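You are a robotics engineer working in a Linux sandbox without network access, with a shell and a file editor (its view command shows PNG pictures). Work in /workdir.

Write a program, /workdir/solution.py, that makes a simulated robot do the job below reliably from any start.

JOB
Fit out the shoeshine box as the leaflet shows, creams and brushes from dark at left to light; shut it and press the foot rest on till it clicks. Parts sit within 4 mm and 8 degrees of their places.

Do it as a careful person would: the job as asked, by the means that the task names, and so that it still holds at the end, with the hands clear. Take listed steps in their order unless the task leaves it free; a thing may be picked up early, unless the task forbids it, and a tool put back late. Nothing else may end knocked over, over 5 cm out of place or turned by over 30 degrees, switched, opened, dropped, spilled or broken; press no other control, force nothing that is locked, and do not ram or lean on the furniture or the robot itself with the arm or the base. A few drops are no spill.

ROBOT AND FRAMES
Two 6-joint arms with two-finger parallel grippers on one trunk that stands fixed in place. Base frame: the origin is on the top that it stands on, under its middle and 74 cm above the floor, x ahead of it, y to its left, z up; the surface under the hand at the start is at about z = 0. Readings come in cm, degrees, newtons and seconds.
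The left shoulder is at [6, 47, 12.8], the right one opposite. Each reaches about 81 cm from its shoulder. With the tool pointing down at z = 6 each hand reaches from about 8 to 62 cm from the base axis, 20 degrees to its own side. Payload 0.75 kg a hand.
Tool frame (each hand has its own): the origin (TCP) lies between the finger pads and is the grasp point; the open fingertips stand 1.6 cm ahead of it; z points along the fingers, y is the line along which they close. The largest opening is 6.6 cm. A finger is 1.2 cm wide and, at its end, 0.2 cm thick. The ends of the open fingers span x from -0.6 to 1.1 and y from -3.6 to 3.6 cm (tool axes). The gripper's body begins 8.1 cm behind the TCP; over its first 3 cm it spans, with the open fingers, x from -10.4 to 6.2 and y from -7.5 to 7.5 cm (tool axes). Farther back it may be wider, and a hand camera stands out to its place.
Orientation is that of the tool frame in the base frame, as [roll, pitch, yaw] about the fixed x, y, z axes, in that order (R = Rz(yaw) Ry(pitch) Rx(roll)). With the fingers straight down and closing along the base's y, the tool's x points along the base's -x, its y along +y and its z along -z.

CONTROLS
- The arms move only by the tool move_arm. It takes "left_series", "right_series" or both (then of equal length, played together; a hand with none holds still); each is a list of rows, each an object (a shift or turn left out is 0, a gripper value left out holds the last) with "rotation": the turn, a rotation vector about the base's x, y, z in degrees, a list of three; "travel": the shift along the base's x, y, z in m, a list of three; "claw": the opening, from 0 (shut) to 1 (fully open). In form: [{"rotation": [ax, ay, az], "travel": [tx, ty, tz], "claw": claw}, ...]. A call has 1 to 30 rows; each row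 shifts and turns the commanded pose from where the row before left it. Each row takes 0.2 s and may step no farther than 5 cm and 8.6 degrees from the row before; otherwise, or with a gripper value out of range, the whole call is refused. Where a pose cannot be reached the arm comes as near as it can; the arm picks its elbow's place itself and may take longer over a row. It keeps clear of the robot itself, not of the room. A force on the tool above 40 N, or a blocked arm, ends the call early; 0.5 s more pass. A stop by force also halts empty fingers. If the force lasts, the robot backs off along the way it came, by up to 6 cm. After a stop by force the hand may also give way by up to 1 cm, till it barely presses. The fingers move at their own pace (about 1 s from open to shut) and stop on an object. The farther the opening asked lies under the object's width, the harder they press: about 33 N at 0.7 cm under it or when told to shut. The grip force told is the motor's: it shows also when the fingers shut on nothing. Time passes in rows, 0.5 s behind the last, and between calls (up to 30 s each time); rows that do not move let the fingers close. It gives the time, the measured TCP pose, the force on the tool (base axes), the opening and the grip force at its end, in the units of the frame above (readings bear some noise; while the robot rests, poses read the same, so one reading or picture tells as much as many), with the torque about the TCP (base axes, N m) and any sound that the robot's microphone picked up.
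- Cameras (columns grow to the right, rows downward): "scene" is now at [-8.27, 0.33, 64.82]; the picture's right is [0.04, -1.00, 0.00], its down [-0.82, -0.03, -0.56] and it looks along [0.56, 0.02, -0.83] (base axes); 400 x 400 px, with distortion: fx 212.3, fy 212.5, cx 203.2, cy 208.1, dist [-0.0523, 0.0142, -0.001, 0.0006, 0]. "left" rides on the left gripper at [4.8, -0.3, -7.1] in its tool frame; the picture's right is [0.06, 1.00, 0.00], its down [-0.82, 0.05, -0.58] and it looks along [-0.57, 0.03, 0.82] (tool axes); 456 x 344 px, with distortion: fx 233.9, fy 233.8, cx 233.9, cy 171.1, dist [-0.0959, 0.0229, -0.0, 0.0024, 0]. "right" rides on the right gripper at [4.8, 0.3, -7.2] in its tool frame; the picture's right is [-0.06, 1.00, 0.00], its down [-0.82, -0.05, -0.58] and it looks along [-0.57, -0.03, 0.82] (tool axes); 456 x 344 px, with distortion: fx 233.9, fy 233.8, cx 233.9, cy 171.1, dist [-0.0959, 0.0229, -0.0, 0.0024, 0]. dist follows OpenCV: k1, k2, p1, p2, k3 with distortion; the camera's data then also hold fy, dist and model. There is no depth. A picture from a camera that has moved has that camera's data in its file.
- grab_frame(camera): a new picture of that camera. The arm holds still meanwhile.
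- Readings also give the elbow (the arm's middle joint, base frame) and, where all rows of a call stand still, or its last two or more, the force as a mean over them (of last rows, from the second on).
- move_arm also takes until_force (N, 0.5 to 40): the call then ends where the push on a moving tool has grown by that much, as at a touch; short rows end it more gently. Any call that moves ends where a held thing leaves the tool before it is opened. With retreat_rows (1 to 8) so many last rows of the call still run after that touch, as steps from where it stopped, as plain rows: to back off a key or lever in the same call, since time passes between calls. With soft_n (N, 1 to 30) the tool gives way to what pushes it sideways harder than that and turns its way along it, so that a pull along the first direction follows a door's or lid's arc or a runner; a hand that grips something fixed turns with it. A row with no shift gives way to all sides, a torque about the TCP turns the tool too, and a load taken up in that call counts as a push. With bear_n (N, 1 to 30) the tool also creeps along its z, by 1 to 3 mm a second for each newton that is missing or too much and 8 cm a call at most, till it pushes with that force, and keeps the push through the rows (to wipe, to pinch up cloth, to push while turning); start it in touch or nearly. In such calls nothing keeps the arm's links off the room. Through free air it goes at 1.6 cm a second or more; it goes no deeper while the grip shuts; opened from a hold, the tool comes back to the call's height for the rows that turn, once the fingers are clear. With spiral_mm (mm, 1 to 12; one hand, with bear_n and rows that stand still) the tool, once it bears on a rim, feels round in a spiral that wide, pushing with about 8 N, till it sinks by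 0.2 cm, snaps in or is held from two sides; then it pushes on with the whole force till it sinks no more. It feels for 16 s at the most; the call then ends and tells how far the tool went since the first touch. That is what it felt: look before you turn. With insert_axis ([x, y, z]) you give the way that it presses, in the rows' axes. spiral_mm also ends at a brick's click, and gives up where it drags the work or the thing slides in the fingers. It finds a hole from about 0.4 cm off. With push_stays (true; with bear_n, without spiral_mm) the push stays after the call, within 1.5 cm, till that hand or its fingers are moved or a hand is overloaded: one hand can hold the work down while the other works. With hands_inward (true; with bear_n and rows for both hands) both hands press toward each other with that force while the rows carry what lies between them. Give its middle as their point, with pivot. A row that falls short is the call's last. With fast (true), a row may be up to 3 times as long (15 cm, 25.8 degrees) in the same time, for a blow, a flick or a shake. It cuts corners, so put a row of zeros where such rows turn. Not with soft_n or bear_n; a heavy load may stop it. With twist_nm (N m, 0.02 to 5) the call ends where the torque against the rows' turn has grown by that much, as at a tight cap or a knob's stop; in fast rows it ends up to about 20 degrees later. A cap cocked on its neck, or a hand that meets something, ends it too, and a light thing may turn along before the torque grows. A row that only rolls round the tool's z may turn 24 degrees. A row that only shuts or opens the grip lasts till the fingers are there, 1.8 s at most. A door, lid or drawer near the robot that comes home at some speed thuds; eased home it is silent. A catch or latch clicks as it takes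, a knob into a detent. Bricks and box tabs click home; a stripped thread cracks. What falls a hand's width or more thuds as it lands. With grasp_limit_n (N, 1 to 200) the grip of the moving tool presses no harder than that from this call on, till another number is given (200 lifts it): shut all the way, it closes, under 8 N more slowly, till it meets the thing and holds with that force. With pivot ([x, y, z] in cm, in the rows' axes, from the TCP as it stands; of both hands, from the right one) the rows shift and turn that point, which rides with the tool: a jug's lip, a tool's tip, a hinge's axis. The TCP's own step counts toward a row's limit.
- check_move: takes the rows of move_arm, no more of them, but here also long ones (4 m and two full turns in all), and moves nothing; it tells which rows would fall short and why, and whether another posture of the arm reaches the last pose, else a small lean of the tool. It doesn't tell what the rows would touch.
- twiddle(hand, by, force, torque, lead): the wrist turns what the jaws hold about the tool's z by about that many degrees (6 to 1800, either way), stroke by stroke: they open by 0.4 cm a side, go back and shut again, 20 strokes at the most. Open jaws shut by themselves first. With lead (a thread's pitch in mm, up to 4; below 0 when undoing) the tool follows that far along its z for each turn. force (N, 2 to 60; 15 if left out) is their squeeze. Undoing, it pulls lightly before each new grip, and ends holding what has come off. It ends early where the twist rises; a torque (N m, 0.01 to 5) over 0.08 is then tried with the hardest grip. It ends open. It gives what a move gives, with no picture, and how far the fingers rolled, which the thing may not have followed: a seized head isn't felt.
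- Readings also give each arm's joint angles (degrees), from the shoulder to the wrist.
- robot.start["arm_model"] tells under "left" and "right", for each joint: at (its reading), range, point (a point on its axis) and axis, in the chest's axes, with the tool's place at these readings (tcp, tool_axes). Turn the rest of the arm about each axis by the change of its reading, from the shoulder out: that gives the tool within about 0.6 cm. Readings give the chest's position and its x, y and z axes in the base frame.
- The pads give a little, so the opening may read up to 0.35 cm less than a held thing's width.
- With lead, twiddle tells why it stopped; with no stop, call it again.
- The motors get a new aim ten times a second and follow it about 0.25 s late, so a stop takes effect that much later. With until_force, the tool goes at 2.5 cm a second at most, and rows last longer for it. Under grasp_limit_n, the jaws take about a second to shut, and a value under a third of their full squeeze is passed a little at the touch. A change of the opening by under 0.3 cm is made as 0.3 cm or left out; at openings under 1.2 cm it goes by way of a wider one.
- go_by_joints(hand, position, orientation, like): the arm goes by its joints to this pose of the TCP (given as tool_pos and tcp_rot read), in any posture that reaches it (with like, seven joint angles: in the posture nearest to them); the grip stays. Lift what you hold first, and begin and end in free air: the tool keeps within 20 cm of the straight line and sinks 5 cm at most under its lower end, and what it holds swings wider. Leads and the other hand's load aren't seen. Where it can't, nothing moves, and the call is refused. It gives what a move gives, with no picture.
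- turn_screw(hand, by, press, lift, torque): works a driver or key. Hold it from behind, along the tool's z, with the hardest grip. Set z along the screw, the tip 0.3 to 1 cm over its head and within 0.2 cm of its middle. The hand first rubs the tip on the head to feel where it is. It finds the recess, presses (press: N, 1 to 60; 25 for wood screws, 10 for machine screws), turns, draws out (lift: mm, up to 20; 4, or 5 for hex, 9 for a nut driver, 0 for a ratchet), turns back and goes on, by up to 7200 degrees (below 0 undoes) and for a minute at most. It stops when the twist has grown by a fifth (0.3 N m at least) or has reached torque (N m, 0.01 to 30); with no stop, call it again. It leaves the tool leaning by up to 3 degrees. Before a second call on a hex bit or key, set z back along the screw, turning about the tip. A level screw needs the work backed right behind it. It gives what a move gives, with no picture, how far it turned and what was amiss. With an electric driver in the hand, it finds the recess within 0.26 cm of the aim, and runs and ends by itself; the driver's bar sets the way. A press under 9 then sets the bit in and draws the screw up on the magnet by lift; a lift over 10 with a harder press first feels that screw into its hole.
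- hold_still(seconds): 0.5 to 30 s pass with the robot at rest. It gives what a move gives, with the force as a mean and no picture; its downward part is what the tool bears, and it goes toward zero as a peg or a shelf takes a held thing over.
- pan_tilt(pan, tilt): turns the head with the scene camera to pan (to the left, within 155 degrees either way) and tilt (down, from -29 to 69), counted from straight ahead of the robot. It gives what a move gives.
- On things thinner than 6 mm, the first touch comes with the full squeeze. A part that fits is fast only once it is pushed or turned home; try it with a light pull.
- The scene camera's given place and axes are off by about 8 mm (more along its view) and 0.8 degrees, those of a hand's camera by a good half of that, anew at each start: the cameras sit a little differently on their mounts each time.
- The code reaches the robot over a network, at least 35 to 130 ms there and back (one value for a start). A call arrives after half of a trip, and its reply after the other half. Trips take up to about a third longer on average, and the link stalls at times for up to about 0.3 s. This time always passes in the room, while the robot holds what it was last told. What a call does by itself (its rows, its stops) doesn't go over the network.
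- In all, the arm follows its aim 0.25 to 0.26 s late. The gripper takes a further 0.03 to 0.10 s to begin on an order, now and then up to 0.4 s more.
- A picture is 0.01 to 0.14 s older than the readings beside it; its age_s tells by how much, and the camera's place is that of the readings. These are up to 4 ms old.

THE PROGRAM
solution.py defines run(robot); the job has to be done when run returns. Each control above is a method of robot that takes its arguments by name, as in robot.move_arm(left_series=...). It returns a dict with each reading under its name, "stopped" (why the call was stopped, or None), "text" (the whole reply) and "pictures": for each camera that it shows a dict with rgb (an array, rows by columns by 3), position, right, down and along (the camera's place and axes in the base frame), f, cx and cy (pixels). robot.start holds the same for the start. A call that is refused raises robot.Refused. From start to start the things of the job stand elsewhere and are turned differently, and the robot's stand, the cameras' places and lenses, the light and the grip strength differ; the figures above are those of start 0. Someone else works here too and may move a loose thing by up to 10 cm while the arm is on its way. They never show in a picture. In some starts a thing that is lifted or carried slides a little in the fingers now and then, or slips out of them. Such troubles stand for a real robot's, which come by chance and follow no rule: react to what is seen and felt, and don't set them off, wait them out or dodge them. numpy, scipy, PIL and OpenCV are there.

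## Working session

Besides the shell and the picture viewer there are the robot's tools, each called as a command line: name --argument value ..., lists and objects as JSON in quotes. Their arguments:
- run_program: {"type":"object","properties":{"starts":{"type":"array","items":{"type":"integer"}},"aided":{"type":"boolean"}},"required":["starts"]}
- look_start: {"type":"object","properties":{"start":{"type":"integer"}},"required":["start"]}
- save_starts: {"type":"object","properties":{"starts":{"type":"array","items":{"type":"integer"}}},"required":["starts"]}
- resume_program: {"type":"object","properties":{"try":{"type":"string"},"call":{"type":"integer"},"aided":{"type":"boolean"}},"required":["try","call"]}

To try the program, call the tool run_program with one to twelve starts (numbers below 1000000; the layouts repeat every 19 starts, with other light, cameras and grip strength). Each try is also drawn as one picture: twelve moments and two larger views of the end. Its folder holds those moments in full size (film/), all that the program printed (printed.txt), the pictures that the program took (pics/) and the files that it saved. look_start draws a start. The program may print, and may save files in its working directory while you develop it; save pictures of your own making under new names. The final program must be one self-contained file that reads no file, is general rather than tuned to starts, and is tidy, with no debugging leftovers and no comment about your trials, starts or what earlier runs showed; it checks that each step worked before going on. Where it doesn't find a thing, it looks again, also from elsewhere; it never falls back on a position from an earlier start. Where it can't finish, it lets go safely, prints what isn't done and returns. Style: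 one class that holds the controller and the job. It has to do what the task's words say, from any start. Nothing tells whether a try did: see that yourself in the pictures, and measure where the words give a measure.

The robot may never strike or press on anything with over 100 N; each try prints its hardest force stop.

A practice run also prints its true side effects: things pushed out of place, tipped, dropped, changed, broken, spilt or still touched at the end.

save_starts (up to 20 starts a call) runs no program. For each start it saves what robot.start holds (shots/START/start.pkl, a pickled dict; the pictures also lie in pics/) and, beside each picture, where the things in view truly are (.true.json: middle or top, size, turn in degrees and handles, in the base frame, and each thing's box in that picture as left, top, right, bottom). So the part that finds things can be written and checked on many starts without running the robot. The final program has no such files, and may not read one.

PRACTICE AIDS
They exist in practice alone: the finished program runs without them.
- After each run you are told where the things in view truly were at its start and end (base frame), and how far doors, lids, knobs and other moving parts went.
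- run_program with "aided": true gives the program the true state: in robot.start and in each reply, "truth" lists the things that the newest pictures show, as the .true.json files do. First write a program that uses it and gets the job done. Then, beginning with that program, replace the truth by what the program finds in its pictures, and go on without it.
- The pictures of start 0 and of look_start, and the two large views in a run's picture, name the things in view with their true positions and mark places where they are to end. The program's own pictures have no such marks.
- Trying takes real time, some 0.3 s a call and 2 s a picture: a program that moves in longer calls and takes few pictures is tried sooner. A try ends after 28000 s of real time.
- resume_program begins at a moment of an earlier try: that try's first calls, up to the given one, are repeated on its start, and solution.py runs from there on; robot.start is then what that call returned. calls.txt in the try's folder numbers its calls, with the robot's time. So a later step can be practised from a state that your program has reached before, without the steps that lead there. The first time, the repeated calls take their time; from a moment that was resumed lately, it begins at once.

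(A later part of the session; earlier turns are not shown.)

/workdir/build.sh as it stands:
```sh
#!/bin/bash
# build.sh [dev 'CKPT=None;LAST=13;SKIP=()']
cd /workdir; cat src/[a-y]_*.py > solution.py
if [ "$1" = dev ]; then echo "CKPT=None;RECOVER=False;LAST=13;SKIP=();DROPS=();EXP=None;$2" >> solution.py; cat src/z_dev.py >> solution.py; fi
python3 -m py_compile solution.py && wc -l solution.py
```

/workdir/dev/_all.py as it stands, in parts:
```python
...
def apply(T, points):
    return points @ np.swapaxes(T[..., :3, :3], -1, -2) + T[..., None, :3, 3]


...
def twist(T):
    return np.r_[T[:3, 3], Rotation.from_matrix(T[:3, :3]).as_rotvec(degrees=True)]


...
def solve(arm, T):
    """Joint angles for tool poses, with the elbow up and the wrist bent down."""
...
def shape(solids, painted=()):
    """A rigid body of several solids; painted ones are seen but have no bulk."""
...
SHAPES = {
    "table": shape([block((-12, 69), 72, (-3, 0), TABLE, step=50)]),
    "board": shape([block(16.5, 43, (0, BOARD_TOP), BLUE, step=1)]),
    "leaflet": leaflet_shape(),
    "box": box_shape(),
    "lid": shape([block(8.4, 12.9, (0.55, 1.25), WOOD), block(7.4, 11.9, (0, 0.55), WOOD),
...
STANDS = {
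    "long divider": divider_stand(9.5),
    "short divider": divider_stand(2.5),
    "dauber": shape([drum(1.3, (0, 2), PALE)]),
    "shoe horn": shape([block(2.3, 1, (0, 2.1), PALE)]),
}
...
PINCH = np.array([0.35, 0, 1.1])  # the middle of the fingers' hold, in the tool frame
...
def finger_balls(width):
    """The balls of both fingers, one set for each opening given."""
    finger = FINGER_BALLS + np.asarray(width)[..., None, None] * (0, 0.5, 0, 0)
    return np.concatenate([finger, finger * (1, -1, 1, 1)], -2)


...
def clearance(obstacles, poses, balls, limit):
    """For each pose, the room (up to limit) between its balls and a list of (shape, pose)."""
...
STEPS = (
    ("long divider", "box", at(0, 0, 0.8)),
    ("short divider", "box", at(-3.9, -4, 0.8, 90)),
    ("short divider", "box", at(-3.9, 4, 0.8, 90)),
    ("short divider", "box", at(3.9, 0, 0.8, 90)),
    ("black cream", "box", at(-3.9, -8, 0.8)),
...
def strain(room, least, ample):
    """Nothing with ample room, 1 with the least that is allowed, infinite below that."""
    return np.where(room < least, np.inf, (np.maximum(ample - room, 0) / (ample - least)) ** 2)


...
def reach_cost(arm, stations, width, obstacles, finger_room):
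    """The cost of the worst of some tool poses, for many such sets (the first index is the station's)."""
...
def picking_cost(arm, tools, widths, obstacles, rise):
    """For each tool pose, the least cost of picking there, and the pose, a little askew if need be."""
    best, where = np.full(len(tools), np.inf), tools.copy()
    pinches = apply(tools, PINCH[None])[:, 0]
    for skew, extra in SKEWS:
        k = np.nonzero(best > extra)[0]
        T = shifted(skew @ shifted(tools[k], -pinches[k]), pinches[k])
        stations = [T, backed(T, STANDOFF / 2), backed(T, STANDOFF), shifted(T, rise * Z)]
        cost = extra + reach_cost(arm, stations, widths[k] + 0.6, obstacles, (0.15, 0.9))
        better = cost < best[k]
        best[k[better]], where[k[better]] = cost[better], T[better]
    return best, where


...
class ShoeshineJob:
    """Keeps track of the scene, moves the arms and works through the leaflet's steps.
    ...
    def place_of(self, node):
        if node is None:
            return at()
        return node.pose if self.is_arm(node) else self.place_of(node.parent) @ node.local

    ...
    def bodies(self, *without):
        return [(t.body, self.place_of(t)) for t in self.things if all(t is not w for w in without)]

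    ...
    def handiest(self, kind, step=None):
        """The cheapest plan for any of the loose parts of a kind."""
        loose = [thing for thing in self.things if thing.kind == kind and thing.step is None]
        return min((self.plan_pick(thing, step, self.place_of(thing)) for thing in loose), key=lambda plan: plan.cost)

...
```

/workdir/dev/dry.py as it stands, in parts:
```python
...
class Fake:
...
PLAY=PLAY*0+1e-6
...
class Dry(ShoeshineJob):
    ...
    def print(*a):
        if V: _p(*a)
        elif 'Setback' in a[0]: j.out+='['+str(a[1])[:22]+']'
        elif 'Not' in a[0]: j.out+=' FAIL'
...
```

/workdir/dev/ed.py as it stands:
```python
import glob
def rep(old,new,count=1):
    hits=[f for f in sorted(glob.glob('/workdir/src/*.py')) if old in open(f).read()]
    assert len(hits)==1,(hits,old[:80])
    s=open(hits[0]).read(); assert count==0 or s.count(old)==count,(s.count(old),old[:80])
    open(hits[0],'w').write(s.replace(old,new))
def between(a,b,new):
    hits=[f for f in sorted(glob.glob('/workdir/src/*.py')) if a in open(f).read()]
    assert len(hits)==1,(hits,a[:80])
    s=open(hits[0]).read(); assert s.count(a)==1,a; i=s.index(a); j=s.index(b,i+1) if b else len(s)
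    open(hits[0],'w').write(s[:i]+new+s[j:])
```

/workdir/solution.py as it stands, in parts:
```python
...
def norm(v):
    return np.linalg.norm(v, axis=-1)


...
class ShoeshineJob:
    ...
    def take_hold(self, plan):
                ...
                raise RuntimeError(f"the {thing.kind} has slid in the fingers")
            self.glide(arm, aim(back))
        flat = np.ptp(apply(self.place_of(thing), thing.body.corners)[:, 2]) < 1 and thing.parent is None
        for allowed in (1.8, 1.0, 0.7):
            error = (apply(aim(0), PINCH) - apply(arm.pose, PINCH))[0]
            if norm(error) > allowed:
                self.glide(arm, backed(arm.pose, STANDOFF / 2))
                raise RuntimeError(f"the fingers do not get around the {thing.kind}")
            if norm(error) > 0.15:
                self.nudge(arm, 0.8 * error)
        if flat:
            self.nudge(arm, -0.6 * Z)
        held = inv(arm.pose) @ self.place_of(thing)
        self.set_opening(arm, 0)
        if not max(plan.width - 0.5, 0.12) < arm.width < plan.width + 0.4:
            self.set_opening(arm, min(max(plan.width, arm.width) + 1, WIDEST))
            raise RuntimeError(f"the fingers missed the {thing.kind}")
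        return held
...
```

```bash
cd /workdir && cat > dev/ck.py <<'EOF'
# ck.py CKPT KIND STEP : replan from a checkpoint
import sys
src=open('/workdir/dev/dry.py').read().split('PLAY=PLAY')[0]
exec(src)
def unname(n): return STANDS[n[1:]] if n[0]=='+' else shape(SHAPES[n[1:]].solids+STANDS[n[1:]].solids) if n[0]=='*' else SHAPES[n]
def desc(T): return 'p%s z%s'%(T[:3,3].round(1),T[:3,2].round(2))
class U(pickle.Unpickler):
    def find_class(s,m,n):
        if n in globals() and m not in('numpy','types','builtins') and not m.startswith(('numpy','scipy','collections')): return globals()[n]
        return super().find_class(m,n)
def load(f):
    job=ShoeshineJob(Fake(0)); d=job.__dict__; r=job.robot
    job.__dict__={**d,**U(open(f,'rb')).load()}; job.robot=r; job.troubles=d['troubles']
    for t in job.nodes:
        if hasattr(t,'body'): t.body=unname(t.body)
    return job
if __name__=='__main__':
  for f in sys.argv[1:]:
    f,step=f.split(':'); step=int(step); job=load(f); job.setbacks=0; t0=time.time()
    p=job.handiest(STEPS[step][0],step); T=job.place_of(p.thing)@p.tool
    room=clearance(job.bodies(p.thing),T[None],finger_balls(np.array([p.width])),2)[0]
    print(f,step,p.arm.name,'%.2f'%p.cost,desc(T),apply(p.grip,PINCH)[0].round(1),'room %.2f'%room,twist(job.place_of(p.thing)).round(1),solve(p.arm,T).round(),'%.1fs'%(time.time()-t0))
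EOF
grep -n "STEP\|RECOVER" runs/038_start111/dev.txt runs/038_start116/dev.txt; sed -n 226,275p runs/038_start111/dev.txt | cut -c1-200
```

```text
runs/038_start111/dev.txt:1:RECOVER 0
runs/038_start111/dev.txt:50:STEP 0 long divider call 35 clock 99.2 cpu 19
runs/038_start111/dev.txt:134:STEP 1 short divider call 115 clock 235.0 cpu 25
runs/038_start111/dev.txt:194:STEP 2 short divider call 196 clock 373.5 cpu 35
runs/038_start111/dev.txt:229:STEP 3 short divider call 237 clock 445.5 cpu 40
runs/038_start111/dev.txt:237:RECOVER 246
runs/038_start111/dev.txt:245:STEP 3 short divider call 257 clock 486.1 cpu 49
runs/038_start111/dev.txt:255:RECOVER 267
runs/038_start111/dev.txt:264:STEP 3 short divider call 277 clock 524.8 cpu 58
runs/038_start111/dev.txt:304:STEP 4 black cream call 326 clock 604.8 cpu 62
runs/038_start111/dev.txt:357:STEP 5 brown cream call 398 clock 737.8 cpu 76
runs/038_start116/dev.txt:1:RECOVER 0
runs/038_start116/dev.txt:45:STEP 0 long divider call 23 clock 64.9 cpu 15
runs/038_start116/dev.txt:83:STEP 1 short divider call 71 clock 143.2 cpu 20
runs/038_start116/dev.txt:116:STEP 2 short divider call 107 clock 202.3 cpu 25
runs/038_start116/dev.txt:147:STEP 3 short divider call 141 clock 258.8 cpu 29
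runs/038_start116/dev.txt:181:STEP 4 black cream call 175 clock 306.4 cpu 33
runs/038_start116/dev.txt:227:STEP 5 brown cream call 246 clock 449.6 cpu 48
  look 236 right box 0.55 | q 0.66 [ 0.04  0.01  0.13 -0.07 -0.62  0.08] bad: []
  look 237 left box 0.65 | q 0.64 [ 0.08  0.02  0.08 -0.11 -0.39 -0.03] bad: []
  sits True 0.21 [ 0.08  0.02  0.08 -0.11 -0.39 -0.03]
STEP 3 short divider call 237 clock 445.5 cpu 40
 plan left 7.08 p[42.4 31.6  3.7] z[-0.5  -0.05 -0.87] cam[-0.9 -0.1  0.5] [-17.  34.  83. -11.  91. -20.]
  look 240 scene box 0.71 | None None bad: []
  look 241 left box None | q 0.44 [38.93 31.5   0.89  0.04 -0.05 90.45] bad: []
  look 243 left box None | q 0.75 [38.92 31.5   0.89  0.04 -0.05 90.51] bad: []
  shut 245 left 2.1
## Setback: the fingers missed the short divider
   at take_hold < pick_up < fetch < do_step < work
RECOVER 246
 forget 249 short divider [38.9 31.5  0.9  0.  -0.  90.5]
  look 250 scene box 0.70 | None None bad: []
  look 253 left box 0.68 | None None bad: []
  look 255 left box 0.73 | None None bad: []
  hint [38.9 31.5  2.9]
  look 257 left box 0.65 | None None bad: []
 adopt 257 left short divider [38.9 31.5  0.9 -0.  -0.  90.6] together sc87 c[38.9 31.5  2.9] tilt 0 TRUE [([39.0, 31.0, 2.9], 0)]
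STEP 3 short divider call 257 clock 486.1 cpu 49
 plan left 7.39 p[42.4 31.6  3.7] z[-0.5  -0.05 -0.87] cam[-0.9 -0.1  0.5] [-17.  34.  83. -11.  91. -20.]
  look 260 scene box 0.71 | None None bad: []
  look 261 left box None | q 0.70 [38.94 31.49  0.9  -0.01 -0.01 90.52] bad: []
  look 263 left box None | q 0.72 [38.93 31.5   0.9  -0.01  0.   90.58] bad: []
    before [42.34 31.69  3.54] side [-1. -1.  1. -1. -1.  1.]
    nudged 265 by [ 0.03 -0.07  0.12] tcp [42.33 31.65  3.57] side [-1.   -1.    0.56 -1.    0.01  0.36] F [4.8, -1.3, -1.0]
  shut 266 left 2.09
## Setback: the fingers missed the short divider
   at take_hold < pick_up < fetch < do_step < work
RECOVER 267
 forget 269 short divider [38.9 31.5  0.9 -0.   0.  90.6]
  look 270 scene box 0.71 | None None bad: []
  look 273 left box None | None None bad: []
  hint [39.  31.5  2.9]
  look 275 left box None | None None bad: []
  hint [38.9 31.5  2.9]
  look 277 left box 0.83 | None None bad: []
 adopt 277 left short divider [38.9 31.5  0.9 -0.  -0.  90.6] together sc119 c[38.9 31.5  2.9] tilt 0 TRUE [([39.0, 31.0, 2.9], 0)]
STEP 3 short divider call 277 clock 524.8 cpu 58
 plan left 7.32 p[42.4 31.6  3.7] z[-0.5  -0.05 -0.87] cam[-0.9 -0.1  0.5] [-17.  34.  83. -11.  91. -20.]
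  look 280 scene box 0.72 | None None bad: []
  look 281 left box None | q 0.58 [38.95 31.53  0.9  -0.   -0.01 90.62] bad: []
  look 283 left box None | q 0.73 [38.95 31.54  0.9  -0.   -0.   90.63] bad: []
    before [42.51 31.63  3.79] side [-1. -1.  1. -1. -1.  1.]
    nudged 285 by [-0.09  0.01 -0.09] tcp [42.44 31.58  3.77] side [-1. -1.  1. -1. -1.  1.] F [5.0, -1.4, -1.8]
  shut 286 left 0.54
 holds 286 left width 0.54 miss [-0.01 -0.01  0.1  -2.54 -0.    4.41]
  look 288 left box None | q 0.57 [38.73 31.25  4.17  0.03  0.54 94.85] bad: []
 way 3.27 p[ 0.  -3.5  2.9] z[-0.    0.5  -0.87] cam[-0.   0.9  0.5] -> p[0.  0.4 3.9] z[ 0.   -0.64 -0.77] cam[ 0.   0.8 -0.6] at [ 41.  -2.  15.   9.  15. 169.]
  look 290 left box 0.67 | q 0.79 [ 40.67  -2.08  14.92   8.55  14.51 168.79] bad: []
```

```bash
cd /workdir && python3 dev/ck.py runs/038_start111/ckpt237.pkl:3 runs/038_start111/ckpt35.pkl:0 runs/038_start116/ckpt23.pkl:0 runs/038_start101/ckpt26.pkl:0; cat runs/036_start116/printed.txt | head; ls runs/037_start116
```

```text
runs/038_start111/ckpt237.pkl 3 left 7.08 p[42.4 31.6  3.7] z[-0.5  -0.05 -0.87] [ 0.  -2.6  2. ] room 0.18 [38.9 31.5  0.9  0.  -0.  90.4] [-17.  34.  83. -11.  91. -20.] 1.0s
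runs/038_start111/ckpt35.pkl 0 right 5.69 p[ 63.4 -11.6   4.6] z[ 0.06  0.86 -0.5 ] [  0.  -10.5   2.8] room 1.06 [63.4 -0.3  0.9  0.   0.   0.7] [ 18.  64.  37.  62.  65. -89.] 0.6s
runs/038_start116/ckpt23.pkl 0 right 5.13 p[63.1 -9.6  4.6] z[ 0.08  0.86 -0.5 ] [ 0.  -7.5  2.8] room 1.45 [63.3 -1.3  0.9 -0.  -0.  -0.5] [ 20.  64.  37.  62.  62. -87.] 0.5s
runs/038_start101/ckpt26.pkl 0 right 4.85 p[62.6 -9.5  4.6] z[ 0.08  0.86 -0.5 ] [ 0.  -7.5  2.8] room 1.45 [62.7 -1.2  0.9  0.  -0.  -0. ] [ 20.  63.  40.  63.  62. -89.] 0.4s
Setback: the fingers do not get around the long divider
Setback: the fingers missed the long divider
Setback: the right arm was stopped: stopped in row 7 (right hand): the held thing left the tool; the commanded pose is now the measured one
Done. The worst offsets seen: 2.1 mm aside (cream brush), 0.9 mm high (short divider), 1.3 degrees (cream brush)
calls.txt
film
film.png
pics
printed.txt
solution.py
```

```bash
cd /workdir && cp -r src dev/src_ctx16 && python3 - <<'EOF'
exec(open('dev/ed.py').read())
rep('''        cost = extra + reach_cost(arm, stations, widths[k] + 0.6, obstacles, (0.15, 0.9))
''','''        cost = extra + reach_cost(arm, stations, widths[k] + 0.6, obstacles, (0.15, 0.9))
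        left = np.isfinite(cost)  # fingers that come in a little low must not shut on the part's stand
        cost[left] += 5 * strain(clearance(obstacles, T[left], finger_balls(widths[k][left]), 0.7), 0, 0.7)
''')
EOF
python3 dev/ck.py runs/038_start111/ckpt237.pkl:3 runs/038_start111/ckpt35.pkl:0 runs/038_start116/ckpt23.pkl:0 runs/038_start101/ckpt26.pkl:0
```

```text
runs/038_start111/ckpt237.pkl 3 left 9.62 p[42.1 31.5  4.7] z[-0.17 -0.   -0.98] [ 0.  -2.6  2.8] room 1.12 [38.9 31.5  0.9  0.  -0.  90.4] [-21.  21.  98.  -4.  71. -20.] 1.6s
runs/038_start111/ckpt35.pkl 0 right 5.69 p[ 63.4 -11.6   4.6] z[ 0.06  0.86 -0.5 ] [  0.  -10.5   2.8] room 1.06 [63.4 -0.3  0.9  0.   0.   0.7] [ 18.  64.  37.  62.  65. -89.] 0.7s
runs/038_start116/ckpt23.pkl 0 right 5.13 p[63.1 -9.6  4.6] z[ 0.08  0.86 -0.5 ] [ 0.  -7.5  2.8] room 1.45 [63.3 -1.3  0.9 -0.  -0.  -0.5] [ 20.  64.  37.  62.  62. -87.] 0.5s
runs/038_start101/ckpt26.pkl 0 right 4.85 p[62.6 -9.5  4.6] z[ 0.08  0.86 -0.5 ] [ 0.  -7.5  2.8] room 1.45 [62.7 -1.2  0.9  0.  -0.  -0. ] [ 20.  63.  40.  63.  62. -89.] 0.4s
```

```bash
cd /workdir && (python3 dev/dry.py 0 2 4 6 15 17 > /tmp/a.txt 2>&1 & JIT=0.5 python3 dev/dry.py 1 3 5 7 9 11 > /tmp/b.txt 2>&1; wait); cat /tmp/a.txt /tmp/b.txt
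```

```text
0  0:RL(5.2) 1:LRLR(8.0) 2:L(0.2) 3:LR(5.6 d1.5) 4:LRLR(8.5) 5:L(0.7) 6:L(0.8) 7:LR(4.6 d0.7) 8:L(1.4 d0.7) 9:RR(0.0) 10:L(2.1) 11:L(0.2) 12:L(0.2) 13:LR(3.9) | arm 2.7@2 palm 1.2@3 t 784 pics 182 cpu 59
2  0:RL(5.2) 1:L(1.3 d1.5) 2:L(0.0) 3:L(1.0 d1.5) 4:LRLR(8.5) 5:L(0.3) 6:L(0.8) 7:LR(4.6 d0.7) 8:L(1.4 d0.7) 9:RR(0.0) 10:L(2.1) 11:L(0.2) 12:L(0.2) 13:LR(3.9) | arm 1.7@1 palm 1.3@10 t 680 pics 166 cpu 27
4  0:RL(5.2) 1:LRLR(8.0) 2:L(0.2) 3:LR(5.6 d1.5) 4:LRLR(8.5) 5:L(0.7) 6:L(0.8) 7:LR(4.7 d0.7) 8:L(1.4 d0.7) 9:RR(0.0) 10:L(2.1) 11:L(0.2) 12:L(0.2) 13:LR(3.9) | arm 2.9@2 palm 1.2@3 t 784 pics 182 cpu 28
6  0:RL(5.2) 1:LRLR(8.0) 2:L(0.0) 3:L(1.1 d1.5) 4:LRLR(8.5) 5:L(0.5) 6:L(0.8) 7:LR(4.6 d0.7) 8:L(1.4 d0.7) 9:RR(0.0) 10:L(2.1) 11:L(0.2) 12:L(0.2) 13:LR!w2(3.9) | arm 2.2@3 palm 1.3@10 t 743 pics 178 cpu 28
15  0:RL(5.2) 1:LRLR(8.0) 2:L(0.0) 3:L(1.0 d1.5) 4:LRLR!w2(8.5) 5:L(0.3) 6:L(0.8) 7:LR(4.6 d0.7) 8:L(1.4 d0.7) 9:RR(0.0) 10:L(2.1) 11:L(0.2) 12:L(0.2) 13:LR(4.3) | arm 2.8@1 palm 1.3@10 t 746 pics 178 cpu 29
17  0:RL(5.2) 1:LRLR(8.0) 2:L(0.0) 3:L(1.0 d1.5) 4:LRLR(8.5) 5:L(0.4) 6:L(0.8) 7:LR(4.7 d0.7) 8:L(1.4 d0.7) 9:RR(0.0) 10:L(2.1) 11:L(0.2) 12:L(0.2) 13:LR(3.9) | arm 2.5@5 palm 1.3@10 t 771 pics 178 cpu 29
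1  0:RL(5.4) 1:LRLR(8.0) 2:L(0.1) 3:LR(5.4 d1.5) 4:LRLR(8.5) 5:L(0.4) 6:L(0.8) 7:LR(5.2) 8:L(1.4 d0.7) 9:RR(0.0) 10:L(1.9) 11:L(0.2) 12:L(0.2) 13:LR(3.9) | arm 2.4@5 palm 0.6@3 t 808 pics 182 cpu 59
3  0:RL(6.7) 1:LRLR(8.0) 2:L(0.6 d1.5) 3:LR(5.3 d1.5) 4:LRLR(8.5) 5:L(0.9) 6:L(0.8) 7:LR(4.3 d0.7) 8:L(1.5 d0.7) 9:RR(0.0) 10:L(1.7) 11:L(0.2) 12:L(0.2) 13:LR!w2(3.9) | arm 2.0@5 palm 1.2@0 t 787 pics 182 cpu 30
5  0:RL(5.3) 1:LRLR(8.0) 2:L(0.1) 3:LRLR(8.8 d1.5) 4:LRLR(8.5) 5:L(0.6) 6:L(0.8) 7:LR(4.5 d0.7) 8:L(1.4 d0.7) 9:RR(0.0) 10:L(1.7) 11:L(0.2) 12:L(0.2) 13:LR(3.8) | arm 2.7@2 palm 1.2@0 t 800 pics 190 cpu 29
7  0:RL(5.2) 1:LRLR(8.0) 2:L(0.1) 3:LR(7.8 d1.5) 4:LRLR(8.5) 5:L(1.1) 6:L(0.8) 7:LR(4.6 d0.7) 8:L(1.5 d0.7) 9:RR(0.0) 10:L(2.7) 11:L(0.2) 12:L(0.2) 13:LR!w2(3.8) | arm 1.7@5 palm 1.3@10 t 774 pics 182 cpu 29
9  0:RL(5.1) 1:LRLR(8.0) 2:L(0.0) 3:L(1.0 d1.5) 4:LRLR(8.5) 5:L(0.4) 6:L(0.8) 7:LR(5.3 d0.7) 8:L(1.4 d0.7) 9:RR(0.0) 10:L(3.1) 11:L(0.2) 12:L(0.2) 13:LR!w2(3.9) | arm 2.7@5 palm 1.3@10 t 750 pics 178 cpu 28
11  0:RL(4.6) 1:LRLR(8.0) 2:L(0.2) 3:LR(5.6 d1.5) 4:LRLR!w2(8.5) 5:L(0.7) 6:L(0.8) 7:LR(5.2 d0.7) 8:L(1.4 d0.7) 9:RR(0.0) 10:L(3.5) 11:L(0.2) 12:L(0.2) 13:LR!w2(4.0) | arm 2.6@2 palm 1.0@3 t 773 pics 182 cpu 29
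```

```bash
cd /workdir && cat src/g_move.py
```

```text
    # ---------------------------------------------------------------- moving

    def take_in(self, arm, reply):
        """Note a move's readings; a move that ended early leaves the commanded poses in doubt."""
        stopped, short = reply["stopped"], "out of reach" in reply["text"]
        for each in self.arms:
            self.note(each, tool_reading(reply, each.name))
            each.width = reply[each.name + "_gripper_width"]
            if stopped or short and each is arm:
                each.command, each.side, each.adrift = each.reading + each.lead * (not stopped), np.zeros(6), True
        self.clicked |= "snap" in reply["text"] or "click" in reply["text"]
        for each in self.arms:
            if each.held and each.width < 0.4 * each.grip_width:
                thing, each.held = each.held, None
                self.forget(thing)
                raise RuntimeError(f"the {thing.kind} has slipped out of the fingers")
        return stopped or short

    def anchor(self, arm):
        """In free air, make the commanded pose known by giving it outright; the wrist has to stay bent down."""
        command = np.clip(arm.reading, LOWEST, HIGHEST)
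        tool = links(arm, command)[2]
        for _ in range(3):
            reply = self.robot.go_by_joints(
                hand=arm.name, position=tool[:3, 3].tolist(), like=np.insert(command, 2, 0).tolist(),
                orientation=Rotation.from_matrix(tool[:3, :3]).as_euler("xyz", degrees=True).tolist())
            arm.command, arm.adrift = command, reply[arm.name + "_joint angles"][5] < 0
            self.take_in(arm, reply)
            arm.lead, arm.side = np.clip(command - arm.reading, -1.5, 1.5), np.zeros(6)
            if not arm.adrift:
                return

    def send(self, arm, commands):
        """Play commanded joint angles as rows of shifts and turns."""
        rows, before = [], links(arm, arm.command)[2]
        for T in links(arm, np.clip(commands, LOWEST - 5, HIGHEST + 3))[2]:
            travel, rotation = T[:3, 3] - before[:3, 3], twist(T @ inv(before))[3:]
            count = int(max(norm(travel) / 4.8, norm(rotation) / 8.4)) + 1
            rows += [{"travel": (travel / count / 100).tolist(), "rotation": (rotation / count).tolist()}] * count
            before = T
        arm.command = solve(arm, before)
        for first in range(0, len(rows), 30):
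            reply = self.robot.move_arm(**{arm.name + "_series": rows[first:first + 30]})
            if self.take_in(arm, reply):
                raise RuntimeError(f"the {arm.name} arm was stopped: {reply['stopped'] or 'out of reach'}")

    def set_opening(self, arm, width):
        if width == 0 or abs(width - arm.width) > 0.2:
            self.take_in(arm, self.robot.move_arm(**{arm.name + "_series": [{"claw": min(width / WIDEST, 1.0)}]}))

    def drive(self, arm, path, pace):
        """Follow true joint angles, leading each joint by its friction and its sag."""
        tools = links(arm, path)[2]
        turns = Rotation.from_matrix(tools[1:, :3, :3] @ np.swapaxes(tools[:-1, :3, :3], 1, 2)).magnitude()
        efforts = np.maximum(norm(np.diff(tools[:, :3, 3], axis=0)), np.degrees(turns) / 1.8) / pace
        time = np.linspace(0, 1, int(efforts.sum()) + 3)[1:]
        path = resample(path, efforts, time - 0.05 * np.sin(2 * np.pi * time))
        path = path - self.offsets(arm, path)
        commands, still, far = [], arm.reading, norm(path[-1] - arm.reading) > 5
        for q in path:
            moves = np.abs(q - still) > 0.1
            arm.side, still = np.where(moves, np.sign(q - still), arm.side), np.where(moves, q, still)
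            commands.append(q + arm.lead + arm.side * PLAY)
        self.send(arm, commands + commands[-1:] * int(far))
        error = twist(inv(tools[-1]) @ arm.pose)
        if (norm(error[:3]) > 2.5 or norm(error[3:]) > 5) and not arm.adrift:
            arm.adrift = True
            raise RuntimeError(f"the {arm.name} arm is held back")
        arm.lead = np.clip(arm.lead + (1 if far else 0.7) * (path[-1] - arm.reading), -3, 3)

    def straight_path(self, arm, target):
        """The joint angles on the tool's straight way to a pose, or None."""
        rotation, travel = twist(target @ inv(arm.pose))[3:], target[:3, 3] - arm.pose[:3, 3]
        shares = np.linspace(0, 1, 12)[:, None]
        turns = Rotation.from_rotvec(shares * rotation, degrees=True).as_matrix()
        path = solve(arm, pose(turns @ arm.pose[:3, :3], arm.pose[:3, 3] + shares * travel))
        return path if in_range(path, path[0]).all() and np.abs(np.diff(path, axis=0)).max() < 20 else None

    def glide(self, arm, target, pace=1.0):
        path = self.straight_path(arm, target)
        if path is None:
            raise RuntimeError(f"the {arm.name} arm cannot move straight there")
        self.drive(arm, path, pace)

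    def settle(self, arm, target):
        """Come down onto a pose; a miss is learnt and made good by coming down the same way again."""
        self.glide(arm, target)
        for allowed in (0.13, 0.14, 0.15, 0.17, 0.19, 0.22, 0.26, 0.3):
            if norm((target - arm.pose)[:3, 3] * (1, 1, 0.35)) < allowed:
                return
            lead = arm.lead
            self.glide(arm, shifted(target, 1.2 * Z))
            arm.lead = lead
            self.glide(arm, target)

    def lift(self, arm, height):
        """Raise a hand straight up, as far as the arm can."""
        for share in (1, 0.8, 0.6, 0.4, 0.2):
            path = self.straight_path(arm, shifted(arm.pose, share * height * Z))
            if path is not None:
                return self.drive(arm, path, 1.0)

    def nudge(self, arm, step):
        """Shift the commanded pose a little; a reversal of the waist needs an extra push."""
        across = turn(2, arm.angles[0])[:, 1]
        if abs(step @ across) > 0.04:
            step = step + 0.2 * across * (np.sign(step @ across) - arm.side[0])
        shares = np.linspace(0, 1, int(norm(step) / 0.55) + 2)[1:, None]
        commands = solve(arm, shifted(links(arm, arm.command)[2], shares * step))
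        arm.side = np.clip(arm.side + (commands[-1] - arm.command) / PLAY, -1, 1)
        self.send(arm, commands)

    def wiggle(self, arm, target, twirl):
        """Move the held part a little toward a tool pose in a fading circle, which frees the joints.

        On the way it is turned to and fro about the vertical by twirl degrees."""
        foot, aim = (apply(T, arm.held.local[:3, 3])[0] for T in (arm.pose, target))
        goal = shifted(at(yaw=twist(target @ inv(arm.pose))[5]) @ shifted(arm.pose, -foot), aim)
        goal[:2, 3] = 0.7 * goal[:2, 3] + 0.3 * arm.pose[:2, 3]
        step = solve(arm, goal) - arm.angles - arm.side * PLAY
        turning = solve(arm, shifted(at(yaw=twirl) @ shifted(arm.pose, -foot), foot)) - arm.angles
        rates = (solve(arm, shifted(arm.pose, 0.1 * np.array([X, Y]))) - arm.angles).T @ (10, 10j)
        time = np.arange(1, 17)[:, None] / 16
        swing = (0.15 * (1 - time) * rates + (1.6 - 0.6 * time) * PLAY * rates / np.abs(rates)) * (time < 1)
        self.send(arm, arm.command + step * np.minimum(2.5 * time, 1) + turning * np.sin(2 * np.pi * time)
                  + (swing * np.exp(6.4j * np.pi * time)).real)
        arm.side = np.zeros(6)

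    def load(self, arm):
        """The balls of the fingers and of what they hold, in the tool frame."""
        balls = finger_balls(arm.width)[::2]
        if arm.held:
            points = outline(arm.held.body)
            balls = np.r_[balls, np.c_[apply(arm.held.local, points[:, :3]), points[:, 3]]]
        return balls

    def obstacles(self, arm, *without):
        """What an arm has to keep clear of when it travels."""
        return self.bodies(arm.held, *without) + self.arm_bodies(arm.other)

    def route_to(self, arm, goal):
        """A way to true joint angles that lifts the arm as far as it needs, or None."""
        lifts = np.outer((0, 5, 11, 19, 32), np.eye(6)[1])
        routes = [(arm.angles, arm.angles - a, goal - b, goal) for a in lifts for b in lifts]
        away = np.r_[PARKED[:3], (arm.angles + goal)[3:] / 2]
        detours = [(arm.angles, arm.angles - a, away, goal - b, goal) for a in lifts[::2] for b in lifts[::2]]
        for choices in (routes, detours):
            if (route := best_route(arm, np.array(choices), self.load(arm), self.obstacles(arm))) is not None:
                return route
        return None

    def travel(self, arm, goal):
        route = self.route_to(arm, goal)
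        if route is None:
            self.draw_back(arm)
            route = self.route_to(arm, goal)
        if route is None:
            raise RuntimeError(f"no free way for the {arm.name} arm")
        lengths = norm(np.diff(route, axis=0) * LEVERS)
        self.drive(arm, resample(route, lengths, np.linspace(0, 1, 120)), 3.0)

    def park(self, arm):
        goal = PARKED + np.clip(arm.angles, -60, 60) * (0, 0, 0, 0.5, 0, 1)
        if norm((goal - arm.angles)[:3]) > 8:
            self.travel(arm, goal)
        if arm.adrift:
            self.anchor(arm)

    def raise_arms(self):
        for arm in self.arms:
            for goal in (np.r_[arm.angles[0], PARKED[1:3], arm.angles[3:]], PARKED):
                self.drive(arm, np.linspace(arm.angles, goal, 20), 3.0)

    def draw_back(self, arm):
        """Get a hand out of close quarters by the straight ways that leave it most room."""
        for _ in range(3):
            obstacles, load, best = self.obstacles(arm), self.load(arm), (0.0, None)
            balls = np.r_[load, PALM_BALLS]
            now = clearance(obstacles, arm.pose, balls, 4)
            for way in unit(np.array([Z, -arm.pose[:3, 2], Z - arm.pose[:3, 2], Z - X, Z + Y, Z - Y])):
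                path = self.straight_path(arm, shifted(arm.pose, 5 * way))
                if now < 2.5 and path is not None:
                    upper, fore, tool = links(arm, path)
                    room = np.minimum(clearance(obstacles, tool, balls, 4), arm_clearance(obstacles, upper, fore) + 1)
                    gain = room[-1] - room[0] + 0.3 * way[2] - 5 * max(min(room[0], 0.5) - room.min() - 0.1, 0)
                    best = max(best, (gain, path), key=lambda option: option[0])
            if best[1] is None:
                return
            self.drive(arm, best[1], 1.0)

    def opening_for(self, tool, width, obstacles):
        """The widest useful opening around a part that leaves the fingers some room."""
        spares = np.array([2.0, 1.5, 1.1, 0.8, 0.5])
        openings = np.clip(width + spares, 1.25, WIDEST)
        room = clearance(obstacles[2:], tool, finger_balls(openings), 2)
        return openings[np.argmax(np.minimum(spares / 2, room) + 0.01 * spares)]
```

```bash
cd /workdir && grep -h "before\|nudged\|shut \| plan " runs/038_start*/dev.txt | cut -c1-150 | awk '/plan/{p=$0; next} /before/{if(p!=""){print p; p=""} b=$0; next} /nudged/{sub(/side.*/,"",b); sub(/side.*/,""); print b, $0}' | head -90
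```

```text
 plan right 4.85 p[62.6 -9.5  4.6] z[ 0.08  0.86 -0.5 ] cam[-0.  -0.5 -0.9] [ 20.  63.  40.  63.  62. -89.]
    before [62.51 -9.48  4.38]      nudged 35 by [ 0.02 -0.05  0.12] tcp [62.46 -9.48  4.37] 
    before [62.46 -9.48  4.37]      nudged 36 by [ 0.07 -0.05  0.13] tcp [62.48 -9.45  4.67] 
    before [62.48 -9.45  4.67]      nudged 37 by [ 0.05 -0.08 -0.11] tcp [62.49 -9.45  4.66] 
 plan left 7.99 p[35.7 25.8  4.8] z[ 0.5  -0.   -0.87] cam[-0.9  0.  -0.5] [-47.   2. 131.  42.  33. -80.]
    before [35.82 25.73  4.91]      nudged 85 by [-0.09  0.08 -0.06] tcp [35.87 25.71  4.93] 
    before [35.87 25.71  4.93]      nudged 86 by [-0.13  0.1  -0.08] tcp [35.94 25.69  4.97] 
    before [35.94 25.69  4.97]      nudged 87 by [-0.19  0.11 -0.11] tcp [35.85 25.45  5.02] 
 plan right 5.62 p[40.2  5.4 16.8] z[ 0.19  0.98 -0.01] cam[-0.1  0.  -1. ] [  47.   32.   96.  134.   47. -140.]
    before [40.48  5.51 16.98]      nudged 100 by [-0.15  0.02 -0.09] tcp [40.37  5.63 16.98] 
    before [40.37  5.63 16.98]      nudged 101 by [-0.06 -0.07 -0.09] tcp [40.34  5.67 17.  ] 
    before [40.34  5.67 17.  ]      nudged 102 by [-0.03 -0.1  -0.11] tcp [40.23  5.61 16.97] 
 plan left 0.04 p[38.4 20.8  4.1] z[-0.17 -0.   -0.98] cam[ 1.   0.  -0.2] [-36.  24.  93.  -6.  71. 146.]
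    before [38.1  20.66  4.14]      nudged 175 by [ 0.27  0.06 -0.07] tcp [38.16 20.82  3.88] 
    before [38.16 20.82  3.88]      nudged 176 by [ 0.23 -0.07  0.15] tcp [38.21 20.98  3.75] 
    before [38.21 20.98  3.75]      nudged 177 by [ 0.19 -0.21  0.25] tcp [38.5  20.77  3.95] 
 plan left 1.01 p[38.1 30.9  4.8] z[ 0.64  0.   -0.77] cam[-0.8 -0.  -0.6] [ -40.   -1.  140.   73.   26. -105.]
    before [38.25 30.79  4.8 ]      nudged 241 by [-0.13  0.05 -0.03] tcp [38.14 30.62  4.82] 
    before [38.14 30.62  4.82]      nudged 242 by [-0.04  0.19 -0.05] tcp [38.34 30.78  4.83] 
    before [38.34 30.78  4.83]      nudged 243 by [-0.2   0.07 -0.06] tcp [38.16 30.62  4.81] 
 plan left 8.54 p[48.5 30.4  4.5] z[ 0.34  0.01 -0.94] cam[-0.9 -0.  -0.3] [-25.  17. 107.  14.  39. -36.]
    before [48.49 30.51  4.23]      nudged 274 by [ 0.01 -0.1   0.18] tcp [48.43 30.45  4.23] 
    before [48.43 30.45  4.23]      nudged 275 by [ 0.07 -0.05  0.18] tcp [48.3  30.5   4.18] 
    before [48.3  30.5   4.18]      nudged 276 by [ 0.18 -0.1   0.22] tcp [48.28 30.52  4.23] 
 plan right 1.32 p[48.1 -9.3 18.6] z[-0.03  0.52 -0.85] cam[-0.3 -0.8 -0.5] [ 33.  31.  58.  28.  76. -45.]
    before [47.96 -9.49 18.77]      nudged 316 by [-0.01  0.05 -0.2 ] tcp [47.95 -9.49 18.54] 
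 plan left 0.86 p[47.3 16.4 18.3] z[ 0.19 -0.27 -0.94] cam[-0.1  1.  -0.3] [-34.  19.  76.  -8.  68.  53.]
    before [47.4  16.66 18.44]      nudged 55 by [-0.11 -0.04  0.11] tcp [47.38 16.66 18.42] 
    before [47.38 16.66 18.42]      nudged 56 by [-0.1  -0.03  0.14] tcp [47.29 16.6  18.37] 
    before [47.29 16.6  18.37]      nudged 57 by [-0.03  0.02  0.19] tcp [47.19 16.61 18.31] 
    before [46.87 -5.95 10.17]      nudged 102 by [-0.  -0.  -0.5] tcp [46.9  -5.91  9.92] 
    before [46.9  -5.91  9.92]      nudged 103 by [-0.  -0.  -0.5] tcp [46.92 -5.92  9.48] 
    before [46.92 -5.92  9.48]      nudged 104 by [-0.  -0.  -0.5] tcp [46.86 -5.96  8.92] 
    before [46.86 -5.96  8.92]      nudged 105 by [-0.  -0.  -0.5] tcp [46.87 -5.93  8.6 ] 
    before [46.87 -5.93  8.6 ]      nudged 106 by [-0.  -0.  -0.5] tcp [46.9  -5.9   8.33] 
    before [46.9  -5.9   8.33]      nudged 107 by [-0.  -0.  -0.5] tcp [46.85 -5.93  7.83] 
    before [46.85 -5.93  7.83]      nudged 108 by [-0.  -0.  -0.5] tcp [46.84 -5.91  7.46] 
    before [46.84 -5.91  7.46]      nudged 109 by [-0.  -0.  -0.5] tcp [46.87 -5.89  7.36] 
    before [46.87 -5.89  7.36]      nudged 110 by [-0.  -0.  -0.5] tcp [46.87 -5.9   7.36] 
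    before [46.87 -5.9   7.36]      nudged 111 by [-0.  -0.  -0.5] tcp [46.92 -5.93  7.36] 
    before [46.92 -5.93  7.36]      nudged 112 by [0.  0.  8.5] tcp [46.73 -5.94 14.74] 
 plan left 8.00 p[42.  26.5  4.8] z[-0. -0. -1.] cam[-1. -0.  0.] [-30.  18. 101.  -0.  61. -30.]
    before [42.01 26.44  4.95]      nudged 123 by [-0.04  0.06 -0.11] tcp [41.97 26.45  4.88] 
 plan left 7.39 p[42.4 31.6  3.7] z[-0.5  -0.05 -0.87] cam[-0.9 -0.1  0.5] [-17.  34.  83. -11.  91. -20.]
    before [42.34 31.69  3.54]      nudged 265 by [ 0.03 -0.07  0.12] tcp [42.33 31.65  3.57] 
 plan left 7.32 p[42.4 31.6  3.7] z[-0.5  -0.05 -0.87] cam[-0.9 -0.1  0.5] [-17.  34.  83. -11.  91. -20.]
    before [42.51 31.63  3.79]      nudged 285 by [-0.09  0.01 -0.09] tcp [42.44 31.58  3.77] 
 plan left 4.04 p[48.1  8.9 18.4] z[ 0.81 -0.16 -0.57] cam[-0.4 -0.9 -0.3] [ -53.   18.   90.   58.   41. -146.]
    before [48.06  8.98 18.33]      nudged 360 by [ 0.02  0.03 -0.17] tcp [48.21  9.02 18.41] 
    before [48.21  9.02 18.41]      nudged 361 by [-0.11  0.   -0.25] tcp [48.29  9.01 18.43] 
    before [48.29  9.01 18.43]      nudged 362 by [-0.19  0.01 -0.28] tcp [48.13  9.04 18.2 ] 
 plan right 1.27 p[41.6 -8.8 18.1] z[ 0.3   0.2  -0.93] cam[-0.9  0.2 -0.3] [49. 19. 76. -6. 65. 63.]
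    before [41.73 -8.48 18.2 ]      nudged 377 by [-0.  -0.1 -0.1] tcp [41.69 -8.51 17.97] 
 plan left 0.99 p[38.8 30.9  4.7] z[ 0.64 -0.01 -0.77] cam[-0.8  0.  -0.6] [ -39.    0.  139.   74.   24. -103.]
    before [38.72 30.8   4.66]      nudged 149 by [0.08 0.09 0.08] tcp [38.91 30.79  4.7 ] 
    before [38.91 30.79  4.7 ]      nudged 150 by [-0.07  0.1   0.04] tcp [38.94 30.81  4.71] 
    before [38.94 30.81  4.71]      nudged 151 by [-0.09  0.08  0.04] tcp [38.9  30.82  4.69] 
```

```bash
cd /workdir && python3 - <<'EOF'
exec(open('dev/ed.py').read())
rep('''            if norm(error) > 0.15:
''','''            if norm(error) > 0.22:
''')
EOF
./build.sh; awk 'length>120' solution.py | wc -l; grep -n -i "dev\b\|pickle\|open(\|truth\|start [0-9]\|trial" solution.py; diff dev/clean_v2.py solution.py; cp solution.py dev/clean_v3.py
```

```text
2389 solution.py
0
804:        trials = displaced(body, T, np.r_[ways, -ways] * stride)
805:        scores = [covered(trial) for trial in trials]
807:            best, T = max(scores), trials[np.argmax(scores)]
1049a1050,1051
>         left = np.isfinite(cost)  # fingers that come in a little low must not shut on the part's stand
>         cost[left] += 5 * strain(clearance(obstacles, T[left], finger_balls(widths[k][left]), 0.7), 0, 0.7)
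1911c1913
<             if norm(error) > 0.15:
---
>             if norm(error) > 0.22:
1918c1920
<             self.set_opening(arm, min(plan.width + 1, WIDEST))
---
>             self.set_opening(arm, min(max(plan.width, arm.width) + 1, WIDEST))
```

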